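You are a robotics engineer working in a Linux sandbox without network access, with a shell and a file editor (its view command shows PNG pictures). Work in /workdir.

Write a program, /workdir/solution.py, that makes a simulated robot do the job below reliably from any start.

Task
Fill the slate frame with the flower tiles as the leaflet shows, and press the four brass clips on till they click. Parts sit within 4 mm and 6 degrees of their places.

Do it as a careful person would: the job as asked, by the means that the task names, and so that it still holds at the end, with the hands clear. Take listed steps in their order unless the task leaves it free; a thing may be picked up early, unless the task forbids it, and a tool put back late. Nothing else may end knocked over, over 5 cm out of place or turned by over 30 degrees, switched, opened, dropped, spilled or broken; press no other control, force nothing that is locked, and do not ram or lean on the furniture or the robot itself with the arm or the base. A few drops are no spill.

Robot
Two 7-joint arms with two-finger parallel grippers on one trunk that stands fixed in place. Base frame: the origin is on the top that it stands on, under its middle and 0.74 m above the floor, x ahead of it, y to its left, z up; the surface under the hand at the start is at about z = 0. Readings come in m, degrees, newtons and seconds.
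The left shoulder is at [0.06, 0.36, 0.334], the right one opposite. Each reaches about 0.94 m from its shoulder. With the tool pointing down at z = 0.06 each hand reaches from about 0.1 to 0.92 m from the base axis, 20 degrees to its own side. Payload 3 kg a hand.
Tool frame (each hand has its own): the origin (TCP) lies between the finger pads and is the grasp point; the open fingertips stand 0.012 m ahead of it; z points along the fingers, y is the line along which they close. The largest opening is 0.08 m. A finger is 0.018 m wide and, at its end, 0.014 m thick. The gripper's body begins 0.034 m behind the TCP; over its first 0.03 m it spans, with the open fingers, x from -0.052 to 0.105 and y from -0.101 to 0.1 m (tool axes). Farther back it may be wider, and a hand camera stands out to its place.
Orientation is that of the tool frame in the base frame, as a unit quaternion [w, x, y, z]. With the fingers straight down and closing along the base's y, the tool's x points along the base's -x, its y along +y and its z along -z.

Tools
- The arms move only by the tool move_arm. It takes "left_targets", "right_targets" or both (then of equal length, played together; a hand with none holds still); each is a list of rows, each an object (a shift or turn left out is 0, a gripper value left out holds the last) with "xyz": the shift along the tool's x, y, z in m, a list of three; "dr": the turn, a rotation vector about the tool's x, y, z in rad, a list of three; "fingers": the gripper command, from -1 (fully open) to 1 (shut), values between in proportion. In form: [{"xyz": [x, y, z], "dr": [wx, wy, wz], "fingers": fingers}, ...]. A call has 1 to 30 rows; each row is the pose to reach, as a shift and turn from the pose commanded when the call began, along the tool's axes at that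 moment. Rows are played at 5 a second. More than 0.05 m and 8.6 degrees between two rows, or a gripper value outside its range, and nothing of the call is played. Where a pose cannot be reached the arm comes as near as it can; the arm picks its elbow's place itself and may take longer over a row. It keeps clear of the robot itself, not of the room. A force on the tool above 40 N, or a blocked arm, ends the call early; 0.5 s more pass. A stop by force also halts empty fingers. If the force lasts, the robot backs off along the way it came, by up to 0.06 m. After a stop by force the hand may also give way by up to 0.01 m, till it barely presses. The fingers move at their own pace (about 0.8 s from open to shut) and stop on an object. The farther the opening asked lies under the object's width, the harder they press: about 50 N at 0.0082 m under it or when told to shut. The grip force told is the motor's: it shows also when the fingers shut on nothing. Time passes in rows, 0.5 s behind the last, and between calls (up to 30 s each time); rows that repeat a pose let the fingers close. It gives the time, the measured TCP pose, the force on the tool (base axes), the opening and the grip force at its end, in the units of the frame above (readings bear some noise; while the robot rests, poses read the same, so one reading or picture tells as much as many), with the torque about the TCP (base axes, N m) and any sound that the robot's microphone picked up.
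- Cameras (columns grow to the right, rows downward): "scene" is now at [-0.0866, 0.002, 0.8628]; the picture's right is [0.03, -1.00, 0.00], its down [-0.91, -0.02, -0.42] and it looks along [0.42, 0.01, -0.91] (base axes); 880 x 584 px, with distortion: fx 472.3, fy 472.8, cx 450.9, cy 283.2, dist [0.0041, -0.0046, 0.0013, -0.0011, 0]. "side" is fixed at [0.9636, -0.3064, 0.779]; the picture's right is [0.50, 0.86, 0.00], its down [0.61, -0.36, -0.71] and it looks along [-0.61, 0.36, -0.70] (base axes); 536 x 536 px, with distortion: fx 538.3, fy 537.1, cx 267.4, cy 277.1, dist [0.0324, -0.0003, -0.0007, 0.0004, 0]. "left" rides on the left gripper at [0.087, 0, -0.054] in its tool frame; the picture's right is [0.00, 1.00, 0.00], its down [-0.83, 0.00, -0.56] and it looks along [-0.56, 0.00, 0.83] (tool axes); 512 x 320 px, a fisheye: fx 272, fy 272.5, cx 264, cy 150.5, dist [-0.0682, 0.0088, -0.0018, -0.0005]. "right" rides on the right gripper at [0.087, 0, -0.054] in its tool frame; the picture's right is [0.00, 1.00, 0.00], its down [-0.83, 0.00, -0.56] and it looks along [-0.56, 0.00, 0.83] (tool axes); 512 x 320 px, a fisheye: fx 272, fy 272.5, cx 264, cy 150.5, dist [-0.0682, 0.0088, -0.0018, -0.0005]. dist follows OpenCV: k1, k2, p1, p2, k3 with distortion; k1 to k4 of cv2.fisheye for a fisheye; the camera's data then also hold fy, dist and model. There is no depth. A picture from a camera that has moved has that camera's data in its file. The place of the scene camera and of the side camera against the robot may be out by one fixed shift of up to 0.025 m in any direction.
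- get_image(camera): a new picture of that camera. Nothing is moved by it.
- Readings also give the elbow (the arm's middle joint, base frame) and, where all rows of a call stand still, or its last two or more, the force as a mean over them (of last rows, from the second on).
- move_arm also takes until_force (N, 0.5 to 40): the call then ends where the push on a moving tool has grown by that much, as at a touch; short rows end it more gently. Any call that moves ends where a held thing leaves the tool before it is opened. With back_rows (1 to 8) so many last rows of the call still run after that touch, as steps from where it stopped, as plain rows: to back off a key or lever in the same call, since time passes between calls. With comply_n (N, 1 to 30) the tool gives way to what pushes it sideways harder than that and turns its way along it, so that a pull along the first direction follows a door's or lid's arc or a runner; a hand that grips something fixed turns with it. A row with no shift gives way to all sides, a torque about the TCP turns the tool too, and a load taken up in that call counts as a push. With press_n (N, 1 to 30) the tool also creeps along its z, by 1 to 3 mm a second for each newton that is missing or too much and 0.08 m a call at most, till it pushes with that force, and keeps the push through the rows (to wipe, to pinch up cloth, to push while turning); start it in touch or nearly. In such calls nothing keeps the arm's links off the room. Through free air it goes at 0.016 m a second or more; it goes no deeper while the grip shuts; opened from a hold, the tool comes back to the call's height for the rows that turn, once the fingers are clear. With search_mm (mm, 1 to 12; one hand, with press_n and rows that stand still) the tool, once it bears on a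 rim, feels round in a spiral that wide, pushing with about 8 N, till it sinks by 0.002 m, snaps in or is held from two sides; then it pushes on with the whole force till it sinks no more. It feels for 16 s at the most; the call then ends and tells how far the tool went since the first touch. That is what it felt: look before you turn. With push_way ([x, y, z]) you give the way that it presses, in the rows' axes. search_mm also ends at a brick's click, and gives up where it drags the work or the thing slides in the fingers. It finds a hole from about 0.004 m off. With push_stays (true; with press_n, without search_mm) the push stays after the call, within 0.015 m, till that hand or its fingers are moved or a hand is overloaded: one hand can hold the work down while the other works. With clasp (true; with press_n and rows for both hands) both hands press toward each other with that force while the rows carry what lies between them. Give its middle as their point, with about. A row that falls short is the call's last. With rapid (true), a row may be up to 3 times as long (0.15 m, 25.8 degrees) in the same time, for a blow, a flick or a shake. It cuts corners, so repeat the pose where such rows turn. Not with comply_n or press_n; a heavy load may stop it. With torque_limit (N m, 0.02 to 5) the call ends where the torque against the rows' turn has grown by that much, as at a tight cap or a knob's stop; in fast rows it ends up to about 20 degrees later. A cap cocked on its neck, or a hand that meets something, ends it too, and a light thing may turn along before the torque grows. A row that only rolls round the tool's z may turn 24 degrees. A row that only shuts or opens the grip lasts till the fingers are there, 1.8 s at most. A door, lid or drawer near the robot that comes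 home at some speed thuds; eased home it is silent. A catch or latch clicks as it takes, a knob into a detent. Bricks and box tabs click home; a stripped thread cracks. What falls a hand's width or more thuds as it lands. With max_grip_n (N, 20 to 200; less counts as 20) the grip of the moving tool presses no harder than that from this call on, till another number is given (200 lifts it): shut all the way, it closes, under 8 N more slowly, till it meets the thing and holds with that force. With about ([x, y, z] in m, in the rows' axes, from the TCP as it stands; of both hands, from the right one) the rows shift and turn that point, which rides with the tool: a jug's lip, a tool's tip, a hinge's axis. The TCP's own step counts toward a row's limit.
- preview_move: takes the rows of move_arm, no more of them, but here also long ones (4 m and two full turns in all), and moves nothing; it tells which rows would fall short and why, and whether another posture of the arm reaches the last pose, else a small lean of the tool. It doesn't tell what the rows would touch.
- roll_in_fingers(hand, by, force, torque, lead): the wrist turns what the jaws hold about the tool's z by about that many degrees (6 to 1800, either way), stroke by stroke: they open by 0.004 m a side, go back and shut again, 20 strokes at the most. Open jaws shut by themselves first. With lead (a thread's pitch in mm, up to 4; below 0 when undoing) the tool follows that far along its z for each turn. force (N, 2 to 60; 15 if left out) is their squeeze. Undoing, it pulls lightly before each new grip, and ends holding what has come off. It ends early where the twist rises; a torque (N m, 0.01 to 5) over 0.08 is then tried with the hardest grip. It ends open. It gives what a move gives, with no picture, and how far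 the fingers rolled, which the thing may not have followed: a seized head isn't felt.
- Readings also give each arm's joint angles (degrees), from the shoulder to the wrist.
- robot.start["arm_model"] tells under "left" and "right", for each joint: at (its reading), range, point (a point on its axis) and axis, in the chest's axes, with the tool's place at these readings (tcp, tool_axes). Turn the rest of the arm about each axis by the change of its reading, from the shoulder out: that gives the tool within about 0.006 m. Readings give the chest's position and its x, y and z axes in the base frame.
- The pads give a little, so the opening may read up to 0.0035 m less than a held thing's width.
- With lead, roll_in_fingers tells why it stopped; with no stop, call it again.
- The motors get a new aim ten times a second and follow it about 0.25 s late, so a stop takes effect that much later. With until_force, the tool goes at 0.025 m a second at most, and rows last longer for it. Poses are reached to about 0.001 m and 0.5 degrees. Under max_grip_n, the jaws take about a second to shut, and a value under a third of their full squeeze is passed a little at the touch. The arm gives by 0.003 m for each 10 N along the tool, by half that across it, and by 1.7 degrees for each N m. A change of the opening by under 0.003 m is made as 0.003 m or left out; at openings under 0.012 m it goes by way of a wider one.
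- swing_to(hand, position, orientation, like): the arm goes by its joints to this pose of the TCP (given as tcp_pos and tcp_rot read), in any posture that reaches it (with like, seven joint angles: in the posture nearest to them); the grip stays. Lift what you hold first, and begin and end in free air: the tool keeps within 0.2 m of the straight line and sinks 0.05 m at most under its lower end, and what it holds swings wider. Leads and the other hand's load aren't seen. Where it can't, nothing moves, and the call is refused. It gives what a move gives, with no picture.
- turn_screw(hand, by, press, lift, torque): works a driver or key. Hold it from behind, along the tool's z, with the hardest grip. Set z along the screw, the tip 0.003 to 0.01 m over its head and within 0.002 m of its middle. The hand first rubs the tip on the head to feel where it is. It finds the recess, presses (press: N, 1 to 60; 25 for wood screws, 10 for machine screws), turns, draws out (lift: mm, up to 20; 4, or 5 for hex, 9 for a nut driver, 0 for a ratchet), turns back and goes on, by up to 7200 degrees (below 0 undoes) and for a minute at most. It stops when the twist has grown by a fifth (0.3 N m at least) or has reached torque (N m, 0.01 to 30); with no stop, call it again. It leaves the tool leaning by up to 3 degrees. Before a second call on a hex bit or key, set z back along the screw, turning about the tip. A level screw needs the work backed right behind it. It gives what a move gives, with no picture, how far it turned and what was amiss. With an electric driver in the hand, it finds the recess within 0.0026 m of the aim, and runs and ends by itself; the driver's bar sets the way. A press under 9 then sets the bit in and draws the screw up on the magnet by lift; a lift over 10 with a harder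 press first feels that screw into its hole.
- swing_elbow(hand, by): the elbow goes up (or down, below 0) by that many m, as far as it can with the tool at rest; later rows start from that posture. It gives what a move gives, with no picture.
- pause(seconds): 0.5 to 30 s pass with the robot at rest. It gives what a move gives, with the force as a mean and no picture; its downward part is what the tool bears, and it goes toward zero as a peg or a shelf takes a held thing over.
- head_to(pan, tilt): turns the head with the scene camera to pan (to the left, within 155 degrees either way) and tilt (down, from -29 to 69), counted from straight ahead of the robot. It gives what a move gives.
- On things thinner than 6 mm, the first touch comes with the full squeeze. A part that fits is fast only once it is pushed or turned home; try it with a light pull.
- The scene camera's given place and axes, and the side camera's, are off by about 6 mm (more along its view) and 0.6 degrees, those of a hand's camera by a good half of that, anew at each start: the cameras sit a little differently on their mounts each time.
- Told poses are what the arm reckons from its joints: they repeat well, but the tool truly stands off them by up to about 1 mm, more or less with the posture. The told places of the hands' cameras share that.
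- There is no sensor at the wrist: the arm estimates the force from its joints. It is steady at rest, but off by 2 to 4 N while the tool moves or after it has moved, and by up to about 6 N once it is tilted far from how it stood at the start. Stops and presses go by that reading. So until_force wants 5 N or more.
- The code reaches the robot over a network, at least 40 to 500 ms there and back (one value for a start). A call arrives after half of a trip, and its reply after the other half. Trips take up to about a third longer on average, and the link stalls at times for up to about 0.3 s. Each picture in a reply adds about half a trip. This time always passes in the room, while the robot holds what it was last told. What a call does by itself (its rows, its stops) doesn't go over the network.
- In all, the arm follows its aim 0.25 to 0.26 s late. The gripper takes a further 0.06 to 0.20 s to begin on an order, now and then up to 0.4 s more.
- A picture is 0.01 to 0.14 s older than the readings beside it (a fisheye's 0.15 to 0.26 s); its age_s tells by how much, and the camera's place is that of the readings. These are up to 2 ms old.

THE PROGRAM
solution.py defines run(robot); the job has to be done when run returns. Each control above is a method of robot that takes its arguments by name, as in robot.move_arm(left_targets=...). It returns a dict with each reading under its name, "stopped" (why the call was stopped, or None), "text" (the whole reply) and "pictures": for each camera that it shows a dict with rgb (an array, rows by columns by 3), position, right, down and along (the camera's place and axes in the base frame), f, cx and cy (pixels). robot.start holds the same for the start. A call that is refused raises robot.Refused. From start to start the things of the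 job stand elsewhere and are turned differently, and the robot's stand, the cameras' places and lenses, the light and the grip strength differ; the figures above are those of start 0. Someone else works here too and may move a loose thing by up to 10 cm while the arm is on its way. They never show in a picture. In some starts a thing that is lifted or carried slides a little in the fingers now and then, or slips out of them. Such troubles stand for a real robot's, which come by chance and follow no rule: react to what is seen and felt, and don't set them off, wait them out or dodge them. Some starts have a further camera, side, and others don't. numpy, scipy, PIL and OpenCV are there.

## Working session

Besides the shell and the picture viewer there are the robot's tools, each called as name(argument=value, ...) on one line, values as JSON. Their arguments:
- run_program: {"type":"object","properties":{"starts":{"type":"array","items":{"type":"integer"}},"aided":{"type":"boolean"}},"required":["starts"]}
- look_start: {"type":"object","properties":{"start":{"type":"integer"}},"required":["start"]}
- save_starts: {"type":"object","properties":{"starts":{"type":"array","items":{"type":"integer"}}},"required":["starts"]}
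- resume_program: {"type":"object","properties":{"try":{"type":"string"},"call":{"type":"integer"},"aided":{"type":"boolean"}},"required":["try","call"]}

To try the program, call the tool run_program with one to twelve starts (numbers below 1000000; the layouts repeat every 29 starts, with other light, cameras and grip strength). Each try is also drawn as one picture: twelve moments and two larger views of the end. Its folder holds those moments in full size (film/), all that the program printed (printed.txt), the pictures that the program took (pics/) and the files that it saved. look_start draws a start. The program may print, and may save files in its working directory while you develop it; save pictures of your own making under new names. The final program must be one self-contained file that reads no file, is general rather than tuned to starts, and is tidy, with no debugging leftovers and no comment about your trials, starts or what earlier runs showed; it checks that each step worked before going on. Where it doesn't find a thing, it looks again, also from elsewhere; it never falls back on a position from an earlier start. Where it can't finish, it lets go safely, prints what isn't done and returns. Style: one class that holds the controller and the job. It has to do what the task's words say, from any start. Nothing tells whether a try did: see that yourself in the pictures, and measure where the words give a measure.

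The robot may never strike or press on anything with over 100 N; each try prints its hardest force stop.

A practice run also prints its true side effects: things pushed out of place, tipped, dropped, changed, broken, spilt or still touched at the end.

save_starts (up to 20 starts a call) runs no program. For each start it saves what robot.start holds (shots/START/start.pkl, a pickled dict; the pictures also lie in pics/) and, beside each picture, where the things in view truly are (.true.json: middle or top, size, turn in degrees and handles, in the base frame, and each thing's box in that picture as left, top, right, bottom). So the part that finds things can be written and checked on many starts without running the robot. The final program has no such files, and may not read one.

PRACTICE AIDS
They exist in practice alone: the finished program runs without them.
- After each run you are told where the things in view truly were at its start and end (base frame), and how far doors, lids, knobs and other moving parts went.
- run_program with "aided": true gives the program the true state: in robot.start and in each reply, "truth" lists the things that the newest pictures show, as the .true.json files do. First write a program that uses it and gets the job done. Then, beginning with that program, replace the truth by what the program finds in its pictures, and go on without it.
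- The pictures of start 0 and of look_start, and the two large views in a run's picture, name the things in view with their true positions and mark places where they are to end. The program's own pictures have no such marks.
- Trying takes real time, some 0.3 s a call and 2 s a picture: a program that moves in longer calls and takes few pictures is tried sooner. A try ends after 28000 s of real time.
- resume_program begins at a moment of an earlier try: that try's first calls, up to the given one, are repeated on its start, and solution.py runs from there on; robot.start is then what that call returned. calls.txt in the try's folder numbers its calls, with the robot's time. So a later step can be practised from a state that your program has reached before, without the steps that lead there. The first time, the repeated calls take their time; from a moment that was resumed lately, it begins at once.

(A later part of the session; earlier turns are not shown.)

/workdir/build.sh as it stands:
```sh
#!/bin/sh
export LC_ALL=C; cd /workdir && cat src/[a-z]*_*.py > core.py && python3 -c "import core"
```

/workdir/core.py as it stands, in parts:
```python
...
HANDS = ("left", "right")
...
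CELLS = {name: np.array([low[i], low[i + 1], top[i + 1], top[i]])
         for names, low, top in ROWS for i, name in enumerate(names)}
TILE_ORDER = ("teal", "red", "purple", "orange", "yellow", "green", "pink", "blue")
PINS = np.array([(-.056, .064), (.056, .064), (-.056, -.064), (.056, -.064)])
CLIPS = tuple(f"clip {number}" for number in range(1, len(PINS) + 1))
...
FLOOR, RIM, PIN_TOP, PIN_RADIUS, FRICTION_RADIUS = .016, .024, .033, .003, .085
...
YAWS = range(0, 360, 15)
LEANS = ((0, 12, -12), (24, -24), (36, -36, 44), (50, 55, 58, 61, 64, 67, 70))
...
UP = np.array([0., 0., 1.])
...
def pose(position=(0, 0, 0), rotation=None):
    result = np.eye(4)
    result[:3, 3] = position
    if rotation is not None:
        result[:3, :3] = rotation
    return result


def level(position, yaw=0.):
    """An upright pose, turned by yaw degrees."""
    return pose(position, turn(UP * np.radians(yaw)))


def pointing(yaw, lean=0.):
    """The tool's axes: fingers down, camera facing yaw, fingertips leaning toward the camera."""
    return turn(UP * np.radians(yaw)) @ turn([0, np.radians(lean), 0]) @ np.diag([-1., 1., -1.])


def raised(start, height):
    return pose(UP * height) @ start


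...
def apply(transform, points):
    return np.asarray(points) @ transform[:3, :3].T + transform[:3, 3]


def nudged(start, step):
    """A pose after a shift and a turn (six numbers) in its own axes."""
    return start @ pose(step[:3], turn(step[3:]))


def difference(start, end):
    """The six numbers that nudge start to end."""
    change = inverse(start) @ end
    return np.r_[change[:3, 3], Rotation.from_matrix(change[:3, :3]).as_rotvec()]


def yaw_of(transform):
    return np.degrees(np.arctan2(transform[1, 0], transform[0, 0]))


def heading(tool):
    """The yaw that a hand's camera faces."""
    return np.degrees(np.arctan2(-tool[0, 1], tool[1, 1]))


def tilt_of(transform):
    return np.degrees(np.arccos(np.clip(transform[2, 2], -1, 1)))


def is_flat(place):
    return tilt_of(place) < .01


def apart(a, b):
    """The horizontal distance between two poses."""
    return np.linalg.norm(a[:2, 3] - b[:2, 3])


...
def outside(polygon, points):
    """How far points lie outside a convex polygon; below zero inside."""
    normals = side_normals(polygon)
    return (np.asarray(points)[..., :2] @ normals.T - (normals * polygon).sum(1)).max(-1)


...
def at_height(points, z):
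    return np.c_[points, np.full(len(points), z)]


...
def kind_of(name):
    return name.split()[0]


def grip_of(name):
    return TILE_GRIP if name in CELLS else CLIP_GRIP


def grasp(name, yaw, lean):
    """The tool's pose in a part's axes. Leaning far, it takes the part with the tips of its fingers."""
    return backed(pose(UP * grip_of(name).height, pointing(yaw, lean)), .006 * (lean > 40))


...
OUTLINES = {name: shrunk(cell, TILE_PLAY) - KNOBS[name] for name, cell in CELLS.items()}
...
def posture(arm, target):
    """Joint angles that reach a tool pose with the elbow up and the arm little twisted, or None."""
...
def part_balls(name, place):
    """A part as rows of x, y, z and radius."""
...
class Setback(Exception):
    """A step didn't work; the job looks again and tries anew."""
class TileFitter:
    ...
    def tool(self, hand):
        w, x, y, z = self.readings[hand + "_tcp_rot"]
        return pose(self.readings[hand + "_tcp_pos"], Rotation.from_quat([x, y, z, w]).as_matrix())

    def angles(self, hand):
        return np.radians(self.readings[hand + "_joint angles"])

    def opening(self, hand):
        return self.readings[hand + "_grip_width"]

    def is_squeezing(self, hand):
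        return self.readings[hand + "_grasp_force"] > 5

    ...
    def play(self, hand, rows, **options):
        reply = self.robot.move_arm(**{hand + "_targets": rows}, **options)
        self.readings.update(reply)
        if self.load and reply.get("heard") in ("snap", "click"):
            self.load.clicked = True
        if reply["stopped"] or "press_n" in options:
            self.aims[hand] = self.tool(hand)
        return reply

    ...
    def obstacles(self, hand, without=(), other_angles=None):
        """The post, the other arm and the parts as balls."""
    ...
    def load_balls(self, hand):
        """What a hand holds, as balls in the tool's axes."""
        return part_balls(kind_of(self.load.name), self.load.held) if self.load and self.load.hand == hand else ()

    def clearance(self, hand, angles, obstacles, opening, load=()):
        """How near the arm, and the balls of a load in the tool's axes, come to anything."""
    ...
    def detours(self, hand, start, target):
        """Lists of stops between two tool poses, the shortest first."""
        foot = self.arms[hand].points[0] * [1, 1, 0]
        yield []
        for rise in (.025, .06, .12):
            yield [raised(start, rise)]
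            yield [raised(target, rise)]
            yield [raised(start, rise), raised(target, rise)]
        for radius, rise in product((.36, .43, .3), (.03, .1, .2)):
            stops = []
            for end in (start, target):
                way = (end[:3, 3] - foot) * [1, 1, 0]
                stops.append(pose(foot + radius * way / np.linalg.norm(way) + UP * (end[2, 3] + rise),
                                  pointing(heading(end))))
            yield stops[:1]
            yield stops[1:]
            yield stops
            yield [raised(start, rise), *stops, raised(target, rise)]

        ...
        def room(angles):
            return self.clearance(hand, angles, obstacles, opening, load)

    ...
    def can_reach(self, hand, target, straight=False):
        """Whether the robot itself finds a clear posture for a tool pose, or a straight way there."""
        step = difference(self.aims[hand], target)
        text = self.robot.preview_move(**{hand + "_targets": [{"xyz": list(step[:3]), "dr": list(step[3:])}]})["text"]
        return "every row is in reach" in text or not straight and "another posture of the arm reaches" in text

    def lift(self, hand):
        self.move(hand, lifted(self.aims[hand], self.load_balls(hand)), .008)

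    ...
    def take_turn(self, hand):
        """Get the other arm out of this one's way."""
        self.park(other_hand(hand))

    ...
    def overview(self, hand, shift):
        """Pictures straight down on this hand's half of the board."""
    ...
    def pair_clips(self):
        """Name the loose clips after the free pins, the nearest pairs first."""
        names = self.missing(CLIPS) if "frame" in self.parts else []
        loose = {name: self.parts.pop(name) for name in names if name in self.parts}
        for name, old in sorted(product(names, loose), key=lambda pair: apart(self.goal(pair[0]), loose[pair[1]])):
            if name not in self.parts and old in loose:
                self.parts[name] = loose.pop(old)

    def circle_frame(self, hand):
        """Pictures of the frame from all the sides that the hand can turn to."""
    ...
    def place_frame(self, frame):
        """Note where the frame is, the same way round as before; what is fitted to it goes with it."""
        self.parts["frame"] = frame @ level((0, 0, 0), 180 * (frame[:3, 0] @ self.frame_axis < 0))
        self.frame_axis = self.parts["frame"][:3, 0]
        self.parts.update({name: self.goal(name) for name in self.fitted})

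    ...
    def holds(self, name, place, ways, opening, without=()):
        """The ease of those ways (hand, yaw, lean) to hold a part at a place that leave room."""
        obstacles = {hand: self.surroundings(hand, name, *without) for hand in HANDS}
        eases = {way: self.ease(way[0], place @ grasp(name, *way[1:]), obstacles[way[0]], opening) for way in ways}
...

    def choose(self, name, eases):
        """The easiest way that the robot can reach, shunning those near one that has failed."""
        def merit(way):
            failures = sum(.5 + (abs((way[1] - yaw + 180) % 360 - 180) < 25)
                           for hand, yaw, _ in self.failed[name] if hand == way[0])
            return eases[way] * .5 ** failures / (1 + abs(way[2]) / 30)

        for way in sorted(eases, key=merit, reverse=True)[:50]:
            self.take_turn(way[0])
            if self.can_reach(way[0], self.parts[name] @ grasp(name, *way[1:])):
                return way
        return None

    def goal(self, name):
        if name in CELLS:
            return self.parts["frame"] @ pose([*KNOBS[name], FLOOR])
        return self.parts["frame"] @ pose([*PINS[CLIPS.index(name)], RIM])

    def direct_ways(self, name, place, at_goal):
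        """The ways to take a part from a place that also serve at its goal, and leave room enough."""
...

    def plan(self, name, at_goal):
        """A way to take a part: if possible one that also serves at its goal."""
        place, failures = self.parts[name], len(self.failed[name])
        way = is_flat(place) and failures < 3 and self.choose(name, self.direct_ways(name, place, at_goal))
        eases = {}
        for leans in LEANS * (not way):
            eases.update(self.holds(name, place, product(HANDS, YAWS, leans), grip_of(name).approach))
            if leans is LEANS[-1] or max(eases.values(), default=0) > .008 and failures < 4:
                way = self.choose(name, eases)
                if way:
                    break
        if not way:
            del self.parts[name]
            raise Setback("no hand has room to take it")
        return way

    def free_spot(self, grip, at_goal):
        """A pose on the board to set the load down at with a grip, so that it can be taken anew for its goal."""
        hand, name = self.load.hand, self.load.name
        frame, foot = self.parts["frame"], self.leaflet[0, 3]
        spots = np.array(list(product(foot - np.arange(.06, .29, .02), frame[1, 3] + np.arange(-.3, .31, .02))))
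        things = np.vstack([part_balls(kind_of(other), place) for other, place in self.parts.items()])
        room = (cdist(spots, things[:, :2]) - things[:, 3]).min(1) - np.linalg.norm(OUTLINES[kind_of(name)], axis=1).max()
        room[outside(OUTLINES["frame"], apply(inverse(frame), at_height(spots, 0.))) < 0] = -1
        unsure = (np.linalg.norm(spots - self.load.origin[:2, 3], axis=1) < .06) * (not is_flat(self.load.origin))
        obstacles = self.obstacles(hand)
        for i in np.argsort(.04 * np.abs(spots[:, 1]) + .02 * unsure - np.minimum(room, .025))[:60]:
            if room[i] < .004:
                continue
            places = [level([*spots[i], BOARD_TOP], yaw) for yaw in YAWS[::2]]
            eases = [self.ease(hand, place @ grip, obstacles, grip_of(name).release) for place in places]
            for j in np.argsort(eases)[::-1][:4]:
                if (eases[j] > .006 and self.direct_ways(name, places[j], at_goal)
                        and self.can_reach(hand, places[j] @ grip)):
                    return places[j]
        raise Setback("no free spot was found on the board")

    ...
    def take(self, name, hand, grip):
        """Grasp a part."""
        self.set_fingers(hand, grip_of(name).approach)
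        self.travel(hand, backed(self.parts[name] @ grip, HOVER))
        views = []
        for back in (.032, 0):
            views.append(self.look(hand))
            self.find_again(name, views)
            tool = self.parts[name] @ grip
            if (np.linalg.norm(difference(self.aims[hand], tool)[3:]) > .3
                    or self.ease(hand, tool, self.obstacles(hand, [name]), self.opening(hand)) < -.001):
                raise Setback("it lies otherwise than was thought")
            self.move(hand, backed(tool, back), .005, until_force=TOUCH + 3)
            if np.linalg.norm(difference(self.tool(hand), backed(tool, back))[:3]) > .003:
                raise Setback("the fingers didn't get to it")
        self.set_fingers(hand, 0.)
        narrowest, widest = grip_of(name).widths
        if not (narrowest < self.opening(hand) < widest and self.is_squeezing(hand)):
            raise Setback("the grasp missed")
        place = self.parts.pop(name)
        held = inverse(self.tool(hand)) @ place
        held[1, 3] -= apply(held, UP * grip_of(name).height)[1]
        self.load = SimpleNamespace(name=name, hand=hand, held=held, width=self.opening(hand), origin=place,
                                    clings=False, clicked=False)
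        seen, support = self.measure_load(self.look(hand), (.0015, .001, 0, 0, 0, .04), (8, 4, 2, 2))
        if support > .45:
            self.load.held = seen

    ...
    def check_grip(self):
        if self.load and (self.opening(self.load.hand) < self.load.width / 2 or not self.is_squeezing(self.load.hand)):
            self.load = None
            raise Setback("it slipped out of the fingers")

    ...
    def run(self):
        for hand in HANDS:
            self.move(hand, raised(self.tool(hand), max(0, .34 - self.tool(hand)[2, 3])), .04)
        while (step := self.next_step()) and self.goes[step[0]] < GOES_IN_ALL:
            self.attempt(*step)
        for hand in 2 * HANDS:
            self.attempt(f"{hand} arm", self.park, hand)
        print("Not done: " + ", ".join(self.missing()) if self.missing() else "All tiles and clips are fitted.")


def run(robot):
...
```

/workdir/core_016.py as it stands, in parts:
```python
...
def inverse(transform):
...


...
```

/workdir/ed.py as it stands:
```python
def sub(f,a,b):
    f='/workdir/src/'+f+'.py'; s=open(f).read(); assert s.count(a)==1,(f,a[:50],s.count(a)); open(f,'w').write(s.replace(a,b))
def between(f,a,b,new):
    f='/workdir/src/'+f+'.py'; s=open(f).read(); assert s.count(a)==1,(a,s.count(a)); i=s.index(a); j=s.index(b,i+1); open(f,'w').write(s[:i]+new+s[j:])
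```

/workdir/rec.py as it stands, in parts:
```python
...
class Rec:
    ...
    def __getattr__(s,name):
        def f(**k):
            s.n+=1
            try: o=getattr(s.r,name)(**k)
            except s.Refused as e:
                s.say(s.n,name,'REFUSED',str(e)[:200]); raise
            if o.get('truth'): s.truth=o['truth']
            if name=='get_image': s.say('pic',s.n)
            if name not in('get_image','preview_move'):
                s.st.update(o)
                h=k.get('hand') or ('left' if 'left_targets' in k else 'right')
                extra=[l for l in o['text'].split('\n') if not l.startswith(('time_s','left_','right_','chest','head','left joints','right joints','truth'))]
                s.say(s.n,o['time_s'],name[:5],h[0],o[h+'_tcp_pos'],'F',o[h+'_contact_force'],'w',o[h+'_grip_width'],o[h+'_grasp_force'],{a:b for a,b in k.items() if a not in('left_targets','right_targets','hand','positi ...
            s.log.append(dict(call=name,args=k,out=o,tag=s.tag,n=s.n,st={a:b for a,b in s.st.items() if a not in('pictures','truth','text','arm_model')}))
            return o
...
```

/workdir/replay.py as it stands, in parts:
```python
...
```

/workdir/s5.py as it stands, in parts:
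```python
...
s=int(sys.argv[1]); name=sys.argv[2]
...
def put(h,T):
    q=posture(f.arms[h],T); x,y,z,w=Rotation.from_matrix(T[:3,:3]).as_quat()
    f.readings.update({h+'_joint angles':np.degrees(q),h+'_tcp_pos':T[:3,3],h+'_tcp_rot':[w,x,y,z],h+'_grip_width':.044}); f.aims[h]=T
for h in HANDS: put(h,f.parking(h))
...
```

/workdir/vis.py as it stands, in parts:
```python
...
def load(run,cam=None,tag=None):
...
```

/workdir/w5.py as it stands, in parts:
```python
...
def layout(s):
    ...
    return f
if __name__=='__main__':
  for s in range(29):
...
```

```bash
cd /workdir && cat > fake.py <<'E'
"""kinematic stand-in for robot + vision: tests planning and job logic. python3 fake.py seed0 seed1 [trouble]"""
from w5 import *
import core,collections,traceback
core.fleck_contrast=lambda v,f:.2
class Bot:
    class Refused(Exception): pass
    def __init__(s,f,rng,trouble): s.f=f; s.T={k:v.copy() for k,v in f.parts.items()}; s.held=None; s.rng=rng; s.trouble=trouble; s.n=0; s.cmd={h:f.tool(h) for h in HANDS}; s.inframe={}; s.swings=0
    def say(s,*a): pass
    def out(s,h,T,q=None,**k):
        s.n+=1; f=s.f
        if q is None: q=posture(f.arms[h],T)
        if q is None: q=f.angles(h); print('   (no posture)',T[:3,3])
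        x,y,z,w=Rotation.from_matrix(T[:3,:3]).as_quat(); s.cmd[h]=T
        r={h+'_joint angles':np.degrees(q),h+'_tcp_pos':T[:3,3],h+'_tcp_rot':[w,x,y,z],'stopped':None,**k}
        if s.held and s.held[0]==h:
            s.T[s.held[1]]=T@s.held[2]
            if s.held[1]=='frame':
                p=s.T['frame']; s.T['frame']=level([*p[:2,3],.012],yaw_of(p)); s.T.update({n:s.T['frame']@o for n,o in s.inframe.items()})
            elif T[2,3]>.085 and s.rng.random()<.02*s.trouble:
                n=s.held[1]; s.held=None; s.scatter(n); r.update({h+'_grip_width':0.,'stopped':'left'})
        return r
    def scatter(s,n):
        p=s.T[n]
        for i in range(300):
            c=level([*(p[:2,3]+s.rng.uniform(-.07,.07,2)*(1+i/50)),.012],yaw_of(p)+s.rng.uniform(-40,40))
            B=part_balls(kind_of(n),c); O=np.vstack([part_balls(kind_of(m),q) for m,q in s.T.items() if m!=n and not(n=='frame' and m in s.inframe)])
            if cdist(B[:,:2],O[:,:2]).min()>.015 and .2<c[0,3] and B[:,0].max()<.54 and (n=='frame' or outside(OUTLINES['frame'],apply(inverse(s.T['frame']),c[:3,3]))>0) and all(np.hypot(B[:,0]-.06,B[:,1]-y).min()>.09 for y in(.36,-.36)):
                s.T[n]=c; s.T.update({m:s.T['frame']@o for m,o in s.inframe.items()}); return
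        if n!='frame': s.T[n]=level([.45,.4,.012])
    def swing_to(s,hand,position,orientation,like):
        w,x,y,z=orientation; s.swings+=1
        if not s.held and s.rng.random()<.008*s.trouble:
            n=s.rng.choice([n for n in s.T if n not in s.inframe]+['frame']*2); s.scatter(str(n))
        return s.out(hand,pose(position,Rotation.from_quat([x,y,z,w]).as_matrix()),np.radians(like))
    def preview_move(s,**k): return {'text':'every row is in reach'}
    def move_arm(s,**k):
        h='left' if 'left_targets' in k else 'right'; row=k[h+'_targets'][-1]; T=nudged(s.cmd[h],np.r_[row.get('xyz',[0]*3),row.get('dr',[0]*3)]); e={}
        if 'fingers' in row:
            w=(1-row['fingers'])*.04; e={h+'_grip_width':w,h+'_grasp_force':30*(w==0)}
            if w==0 and not s.held:
                for n,p in s.T.items():
                    if n!='frame' and np.linalg.norm(apply(p,UP*grip_of(n).height)-T[:3,3])<.009 and not(n in CLIPS and n in s.inframe): s.held=(h,n,inverse(T)@p); s.inframe.pop(n,None); e[h+'_grip_width']=.025 if n in CELLS else .016
                if not s.held and np.linalg.norm(apply(s.T['frame'],at_height(PINS,RIM+.015))-T[:3,3],axis=1).min()<.005: s.held=(h,'frame',inverse(T)@s.T['frame']); e[h+'_grip_width']=.006
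            elif w>0 and s.held and s.held[0]==h:
                n=s.held[1]; s.held=None; p=s.T[n]
                if n!='frame':
                    loc=inverse(s.T['frame'])@p; inside=outside(OUTLINES['frame'],loc[:3,3])<0
                    s.T[n]=level([*p[:2,3],.012+inside*(FLOOR if n in CELLS else RIM)],yaw_of(p))
                    if inside: s.inframe[n]=inverse(s.T['frame'])@s.T[n]
        elif s.held and s.held[0]==h and s.held[1]!='frame':
            n=s.held[1]; p=T@s.held[2]; inside=outside(OUTLINES['frame'],apply(inverse(s.T['frame']),p[:3,3]))<0
            floor=.012+inside*(FLOOR if n in CELLS else RIM)+.008*(inside and s.rng.random()<.1*s.trouble)
            if p[2,3]<floor and T[2,3]<s.cmd[h][2,3]:
                T=raised(T,floor-p[2,3]); e['stopped']='touch'
                if n in CLIPS and inside and 'until_force' not in k: e['heard']='snap'
        return {**s.out(h,T),**e} if not(s.held is None and 'fingers' not in row and False) else None
class Fit(TileFitter):
    def look(s,h): return SimpleNamespace(hand=h,tool=s.tool(h),camera=s.tool(h)@s.told_mounts[h])
    def truth(s,name):
        T=s.robot.T
        if name not in CLIPS: return T[name]
        return min((T[c] for c in CLIPS),key=lambda p:apart(p,s.parts[name]))
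    def survey(s,names):
        for h in HANDS:
            if len(s.overview(h,(0,0)))<2: print('   (overview short)')
        s.parts.update({n:s.robot.T[n] for n in names if n not in CLIPS})
        s.parts.update(zip([n for n in names if n in CLIPS],[s.robot.T[c] for c in CLIPS if c not in s.robot.inframe])); s.pair_clips()
    def calibrate(s,h):
        v=s.circle_frame(h)
        if len(v)<3: raise Setback('few views %s %d'%(h,len(v)))
        s.place_frame(s.robot.T['frame']); return v
    def find_again(s,name,views):
        last=s.parts[name]; s.parts[name]=s.truth(name)
        if apart(last,s.parts[name])>.015: raise Setback('moved')
    def measure_load(s,*a): s.check_grip(); return s.load.held,1.
    def follow_frame(s,view):
        last=s.parts['frame']; s.place_frame(s.robot.T['frame'])
        if apart(last,s.parts['frame'])>.015: s.ready=False; s.lift(view.hand); raise Setback('frame moved')
    def is_seated(s,name,views,play=0): s.parts[name]=s.robot.T[name]; return np.linalg.norm(difference(s.goal(name),s.robot.T[name]))<.01
def trial(seed,trouble):
    f=layout(seed%29); f.__class__=Fit; rng=np.random.default_rng(seed)
    for n in TILE_ORDER+CLIPS:
        if n not in f.parts: f.parts[n]=level([.45,0,.012]); b=Bot(f,rng,0); b.scatter(n); f.parts[n]=b.T[n]
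    f.robot=Bot(f,rng,trouble); f.parts={}; said=[]; core.print=lambda a:said.append(a); t=time.process_time()
    try: f.run()
    except Exception: traceback.print_exc()
    print(seed,'calls',f.robot.n,'drags',f.drags,'%.0fs'%(time.process_time()-t),'; '.join(k+(' x%d'%v)*(v>1) for k,v in collections.Counter(said).items()).replace('All tiles and clips are fitted.','OK'),flush=True); return f
if __name__=='__main__':
    for seed in range(int(sys.argv[1]),int(sys.argv[2])): trial(seed,float(sys.argv[3]) if len(sys.argv)>3 else 0)
E
export OMP_NUM_THREADS=1 OPENBLAS_NUM_THREADS=1; (timeout 560 python3 fake.py 0 15 > f1.txt 2>&1 & timeout 560 python3 fake.py 15 29 > f2.txt 2>&1; wait); cat f1.txt f2.txt | cut -c1-260
```

```text
0 calls 328 drags 0 10s OK
1 calls 340 drags 0 11s OK
2 calls 293 drags 0 9s OK
3 calls 318 drags 0 9s OK
4 calls 324 drags 0 14s green: no clear way was found; OK
5 calls 302 drags 0 12s green: no clear way was found; OK
6 calls 400 drags 0 13s OK
7 calls 342 drags 0 11s OK
8 calls 448 drags 1 16s OK
9 calls 286 drags 0 10s OK
10 calls 355 drags 1 12s OK
11 calls 337 drags 0 26s green: no clear way was found x4; OK
12 calls 329 drags 0 10s OK
13 calls 359 drags 1 14s pink: no clear way was found; OK
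14 calls 352 drags 1 10s OK
15 calls 312 drags 0 10s OK
16 calls 387 drags 0 28s green: no clear way was found x4; OK
17 calls 355 drags 0 26s green: no clear way was found x4; OK
18 calls 317 drags 0 12s OK
19 calls 290 drags 0 11s OK
20 calls 298 drags 0 10s OK
21 calls 380 drags 1 29s red: no clear way was found x4; OK
22 calls 363 drags 1 13s OK
23 calls 297 drags 0 9s OK
24 calls 320 drags 1 10s OK
25 calls 298 drags 0 9s OK
26 calls 319 drags 0 25s green: no clear way was found x4; OK
27 calls 347 drags 0 11s OK
28 calls 303 drags 0 11s OK
```

```bash
cd /workdir && python3 - <<'E'
from ed import *
sub('d_control','''        for radius, rise in product((.36, .43, .3), (.03, .1, .2)):''','''        for y, rise in product((0., .5 * foot[1]), (0., .06, .14)):
            yaws = np.unique([heading(start), heading(target)])
            for middle in (pose((.38, y, .22), pointing(yaw)) for yaw in yaws):
                yield [raised(start, rise), middle, raised(target, rise)] if rise else [middle]
        for radius, rise in product((.36, .43, .3), (.03, .1, .2)):''')
between('f_job','    def choose(self','    def goal(self','''    def choose(self, name, eases, least=0.):
        """The easiest way that the robot can reach, shunning those near one that has failed."""
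        def merit(way):
            failures = sum(.5 + (abs((way[1] - yaw + 180) % 360 - 180) < 25)
                           for hand, yaw, _ in self.failed[name] if hand == way[0])
            return eases[way] * .5 ** failures / (1 + abs(way[2]) / 30)

        if max(map(merit, eases), default=0) <= least:
            return None
        for way in sorted(eases, key=merit, reverse=True)[:50]:
            self.take_turn(way[0])
            if self.can_reach(way[0], self.parts[name] @ grasp(name, *way[1:])):
                return way
        return None

''')
between('f_job','    def plan(self','    def free_spot','''    def plan(self, name, at_goal):
        """A way to take a part: one that also serves at its goal, or else one that leans as little as will do."""
        place, eases = self.parts[name], {}
        way = is_flat(place) and self.choose(name, self.direct_ways(name, place, at_goal), .002)
        for leans in LEANS:
            if not way:
                eases.update(self.holds(name, place, product(HANDS, YAWS, leans), grip_of(name).approach))
                way = self.choose(name, eases, .005 * (leans is not LEANS[-1]))
        if not way:
            del self.parts[name]
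            raise Setback("no hand has room to take it")
        return way

''')
E
./build.sh; export OMP_NUM_THREADS=1 OPENBLAS_NUM_THREADS=1; (timeout 560 python3 fake.py 0 29 > f1.txt 2>&1 & timeout 560 python3 fake.py 29 58 1 > f2.txt 2>&1; wait); grep -v "s OK$" f1.txt | cut -c1-260; cut -c1-300 f2.txt | sed 's/it slipped out of the fingers/slip/g; s/no clear way was found/NOWAY/g'
```

```text
4 calls 338 drags 0 12s green: no clear way was found; OK
29 calls 386 drags 0 12s clip 1: moved; clip 2: moved; clip 4: moved; OK
30 calls 398 drags 0 14s green: slip; clip 4: slip; OK
31 calls 386 drags 0 12s green: it didn't go in; inspection: frame moved; clip 1: moved; OK
32 calls 322 drags 0 10s clip 3: moved; OK
33 calls 389 drags 0 14s orange: slip; green: NOWAY; clip 3: it didn't go in; OK
34 calls 440 drags 0 12s pink: slip; clip 2: it didn't go in; clip 4: frame moved; OK
35 calls 423 drags 0 14s clip 1: slip; OK
36 calls 394 drags 0 12s yellow: slip; pink: it didn't go in; OK
37 calls 503 drags 1 17s green: it didn't go in; clip 1: it didn't go in; OK
38 calls 397 drags 0 13s red: it didn't go in x2; clip 3: moved; clip 4: moved; OK
39 calls 422 drags 1 13s clip 2: moved; clip 4: slip; OK
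40 calls 308 drags 0 9s OK
41 calls 366 drags 0 11s purple: it didn't go in; OK
42 calls 394 drags 1 12s clip 2: it didn't go in; OK
43 calls 652 drags 3 18s green: slip; clip 1: frame moved x2; clip 4: frame moved; OK
44 calls 476 drags 0 15s yellow: it didn't go in; blue: slip; clip 2: moved; clip 3: frame moved; OK
45 calls 352 drags 0 12s yellow: moved; OK
46 calls 439 drags 0 15s blue: slip; clip 1: frame moved; OK
47 calls 318 drags 0 11s OK
48 calls 632 drags 0 33s teal: it didn't go in; yellow: it didn't go in; green: slip; inspection: frame moved x2; clip 2: no hand has room to take it x11; OK
49 calls 321 drags 0 10s clip 1: slip; OK
50 calls 339 drags 1 11s OK
51 calls 495 drags 1 15s teal: it didn't go in; red: it didn't go in; orange: slip; green: slip; clip 3: slip; OK
52 calls 370 drags 0 13s teal: it didn't go in; teal: slip; yellow: it didn't go in; OK
53 calls 509 drags 1 15s yellow: it didn't go in x2; yellow: slip; clip 2: it didn't go in; clip 2: slip; clip 2: frame moved; OK
54 calls 356 drags 0 11s red: slip; clip 1: moved; OK
55 calls 338 drags 0 10s orange: it didn't go in; clip 3: it didn't go in; OK
56 calls 619 drags 1 20s purple: frame moved; blue: it didn't go in x2; inspection: frame moved; clip 1: frame moved; clip 1: slip; OK
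57 calls 540 drags 0 19s purple: it didn't go in x3; purple: slip x3; yellow: it didn't go in; OK
```

```bash
cd /workdir && cat > s6.py <<'E'
from fake import *
import fake
o=Fit.note_setback; seen=set()
def ns(s,label,e):
    if ('room' in str(e) or 'clear way' in str(e)) and (label,str(e)) not in seen:
        seen.add((label,str(e))); T=s.robot.T
        print(' ',label,e,'load' if s.load else '',s.failed[label][-1:],'frame',(T['frame'][:2,3]*1e3).round(),round(yaw_of(T['frame'])),{n:(p[:2,3]*1e3).round().tolist() for n,p in T.items() if n not in s.robot.inframe and n!='frame' and kind_of(n)==kind_of(label)},[l.name for l in traceback.extract_tb(e.__traceback__)][1:])
    o(s,label,e)
Fit.note_setback=ns
for a in sys.argv[2:]: seen.clear(); trial(int(a),float(sys.argv[1]))
E
python3 s6.py 0 4 | cut -c1-400; python3 s6.py 1 48 | cut -c1-400
```

```text
  green no clear way was found load [] frame [307. -82.] -90 {'green': [239.0, -418.0]} ['fit_part', 'set_down', 'travel']
4 calls 338 drags 0 13s green: no clear way was found; OK
  clip 2 no hand has room to take it  [] frame [ 381. -122.] -71 {'clip 1': [489.0, 64.0], 'clip 2': [437.0, -156.0], 'clip 4': [503.0, -289.0]} ['fit_part', 'plan']
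48 calls 632 drags 0 35s teal: it didn't go in; yellow: it didn't go in; green: it slipped out of the fingers; inspection: frame moved x2; clip 2: no hand has room to take it x11; OK
```

```bash
cd /workdir && cat > s7.py <<'E'
from fake import *
o=Fit.travel
def tv(s,hand,target):
    try: o(s,hand,target)
    except Setback:
        if s.load:
            arm=s.arms[hand]; ob=s.obstacles(hand); ld=s.load_balls(hand); room=lambda q:s.clearance(hand,q,ob,s.opening(hand),ld)
            print(hand,s.tool(hand)[:3,3],round(heading(s.tool(hand))),round(180-tilt_of(s.tool(hand))),'->',target[:3,3],round(heading(target)),'rooms',room(s.angles(hand)),room(posture(arm,target)),np.degrees(s.angles(hand)),np.degrees(posture(arm,target)))
            for st in islice(s.detours(hand,s.tool(hand),target),24):
                P=[s.angles(hand)]+[posture(arm,x) for x in st]+[posture(arm,target)]
                if any(p is None for p in P): print(len(st),'none',end='; '); continue
                print(len(st),[round(1e3*min(room(q) for q in np.linspace(a,b,20))) for a,b in zip(P,P[1:])],end='; ')
        raise
Fit.travel=tv
trial(4,0)
E
python3 s7.py | cut -c1-900
```

```text
left [ 0.24 -0.42  0.1 ] 30 44 -> [ 0.47 -0.02  0.1 ] 90 rooms 0.030451082700829343 0.044123762973661836 [53.44 65.64 27.07 61.6  24.18 53.96 80.34] [-28.17  51.14  59.27 138.35  -8.03  -3.42 111.56]
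0 [-9]; 1 [15, -4]; 1 [30, -14]; 2 [15, 15, -14]; 1 [-5, -5]; 1 [30, -13]; 2 [-5, -5, -13]; 1 [-23, -23]; 1 [30, -13]; 2 [-23, -23, -13]; 1 [23, -11]; 1 none; 3 [-5, -7, 79, -13]; 3 none; 3 [-22, -22, 124, -10]; 3 none; 1 [30, -3]; 1 none; 3 [-5, -5, 79, -13]; 3 none; 3 [-22, -20, 124, -10]; 3 none; 1 [-74, -14]; 1 none; 4 calls 338 drags 0 13s green: no clear way was found; OK
```

```bash
cd /workdir && ls && wc -l src/*
```

```text
__pycache__
bench.py
build.sh
cal.pkl
cases
core.py
core_016.py
core_025.py
dbg.py
dev.py
diag.py
ed.py
f1.txt
f2.txt
fake.py
final.sh
final_027.py
flecks.pkl
hard.pkl
kin.py
lib.py
mv.py
oracle.pkl
pics
rec.py
replay.py
runs
s1.py
s2.py
s3.py
s4.py
s5.py
s6.py
s7.py
shots
show.py
sm.py
snap.py
solution.py
src
src_026
start0
swings.pkl
t1.py
t2.py
t3.py
t4.py
t5.py
t6.py
t7.py
tiles.pkl
tr.sh
u1.py
u2.py
u3.py
u4.py
u5.py
u6.py
u7.py
u8.py
u9.py
v
vis.py
w1.py
w2.py
w3.py
w4.py
w5.py
w6.py
w7.py
wrapper.py
x1.py
x2.py
x3.py
x4.py
x5.py
x6.py
x7.py
x8.py
x9.py
y1.py
y2.py
y3.py
y4.py
y5.py
z1.py
z2.py
z3.py
z4.py
z5.py
z6.py
z7.py
z8.py
z9.py
  224 src/a_head.py
  228 src/b_vision.py
  124 src/bb_find.py
  106 src/c_arm.py
  212 src/d_control.py
  165 src/e_look.py
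  474 src/f_job.py
 1533 total
```

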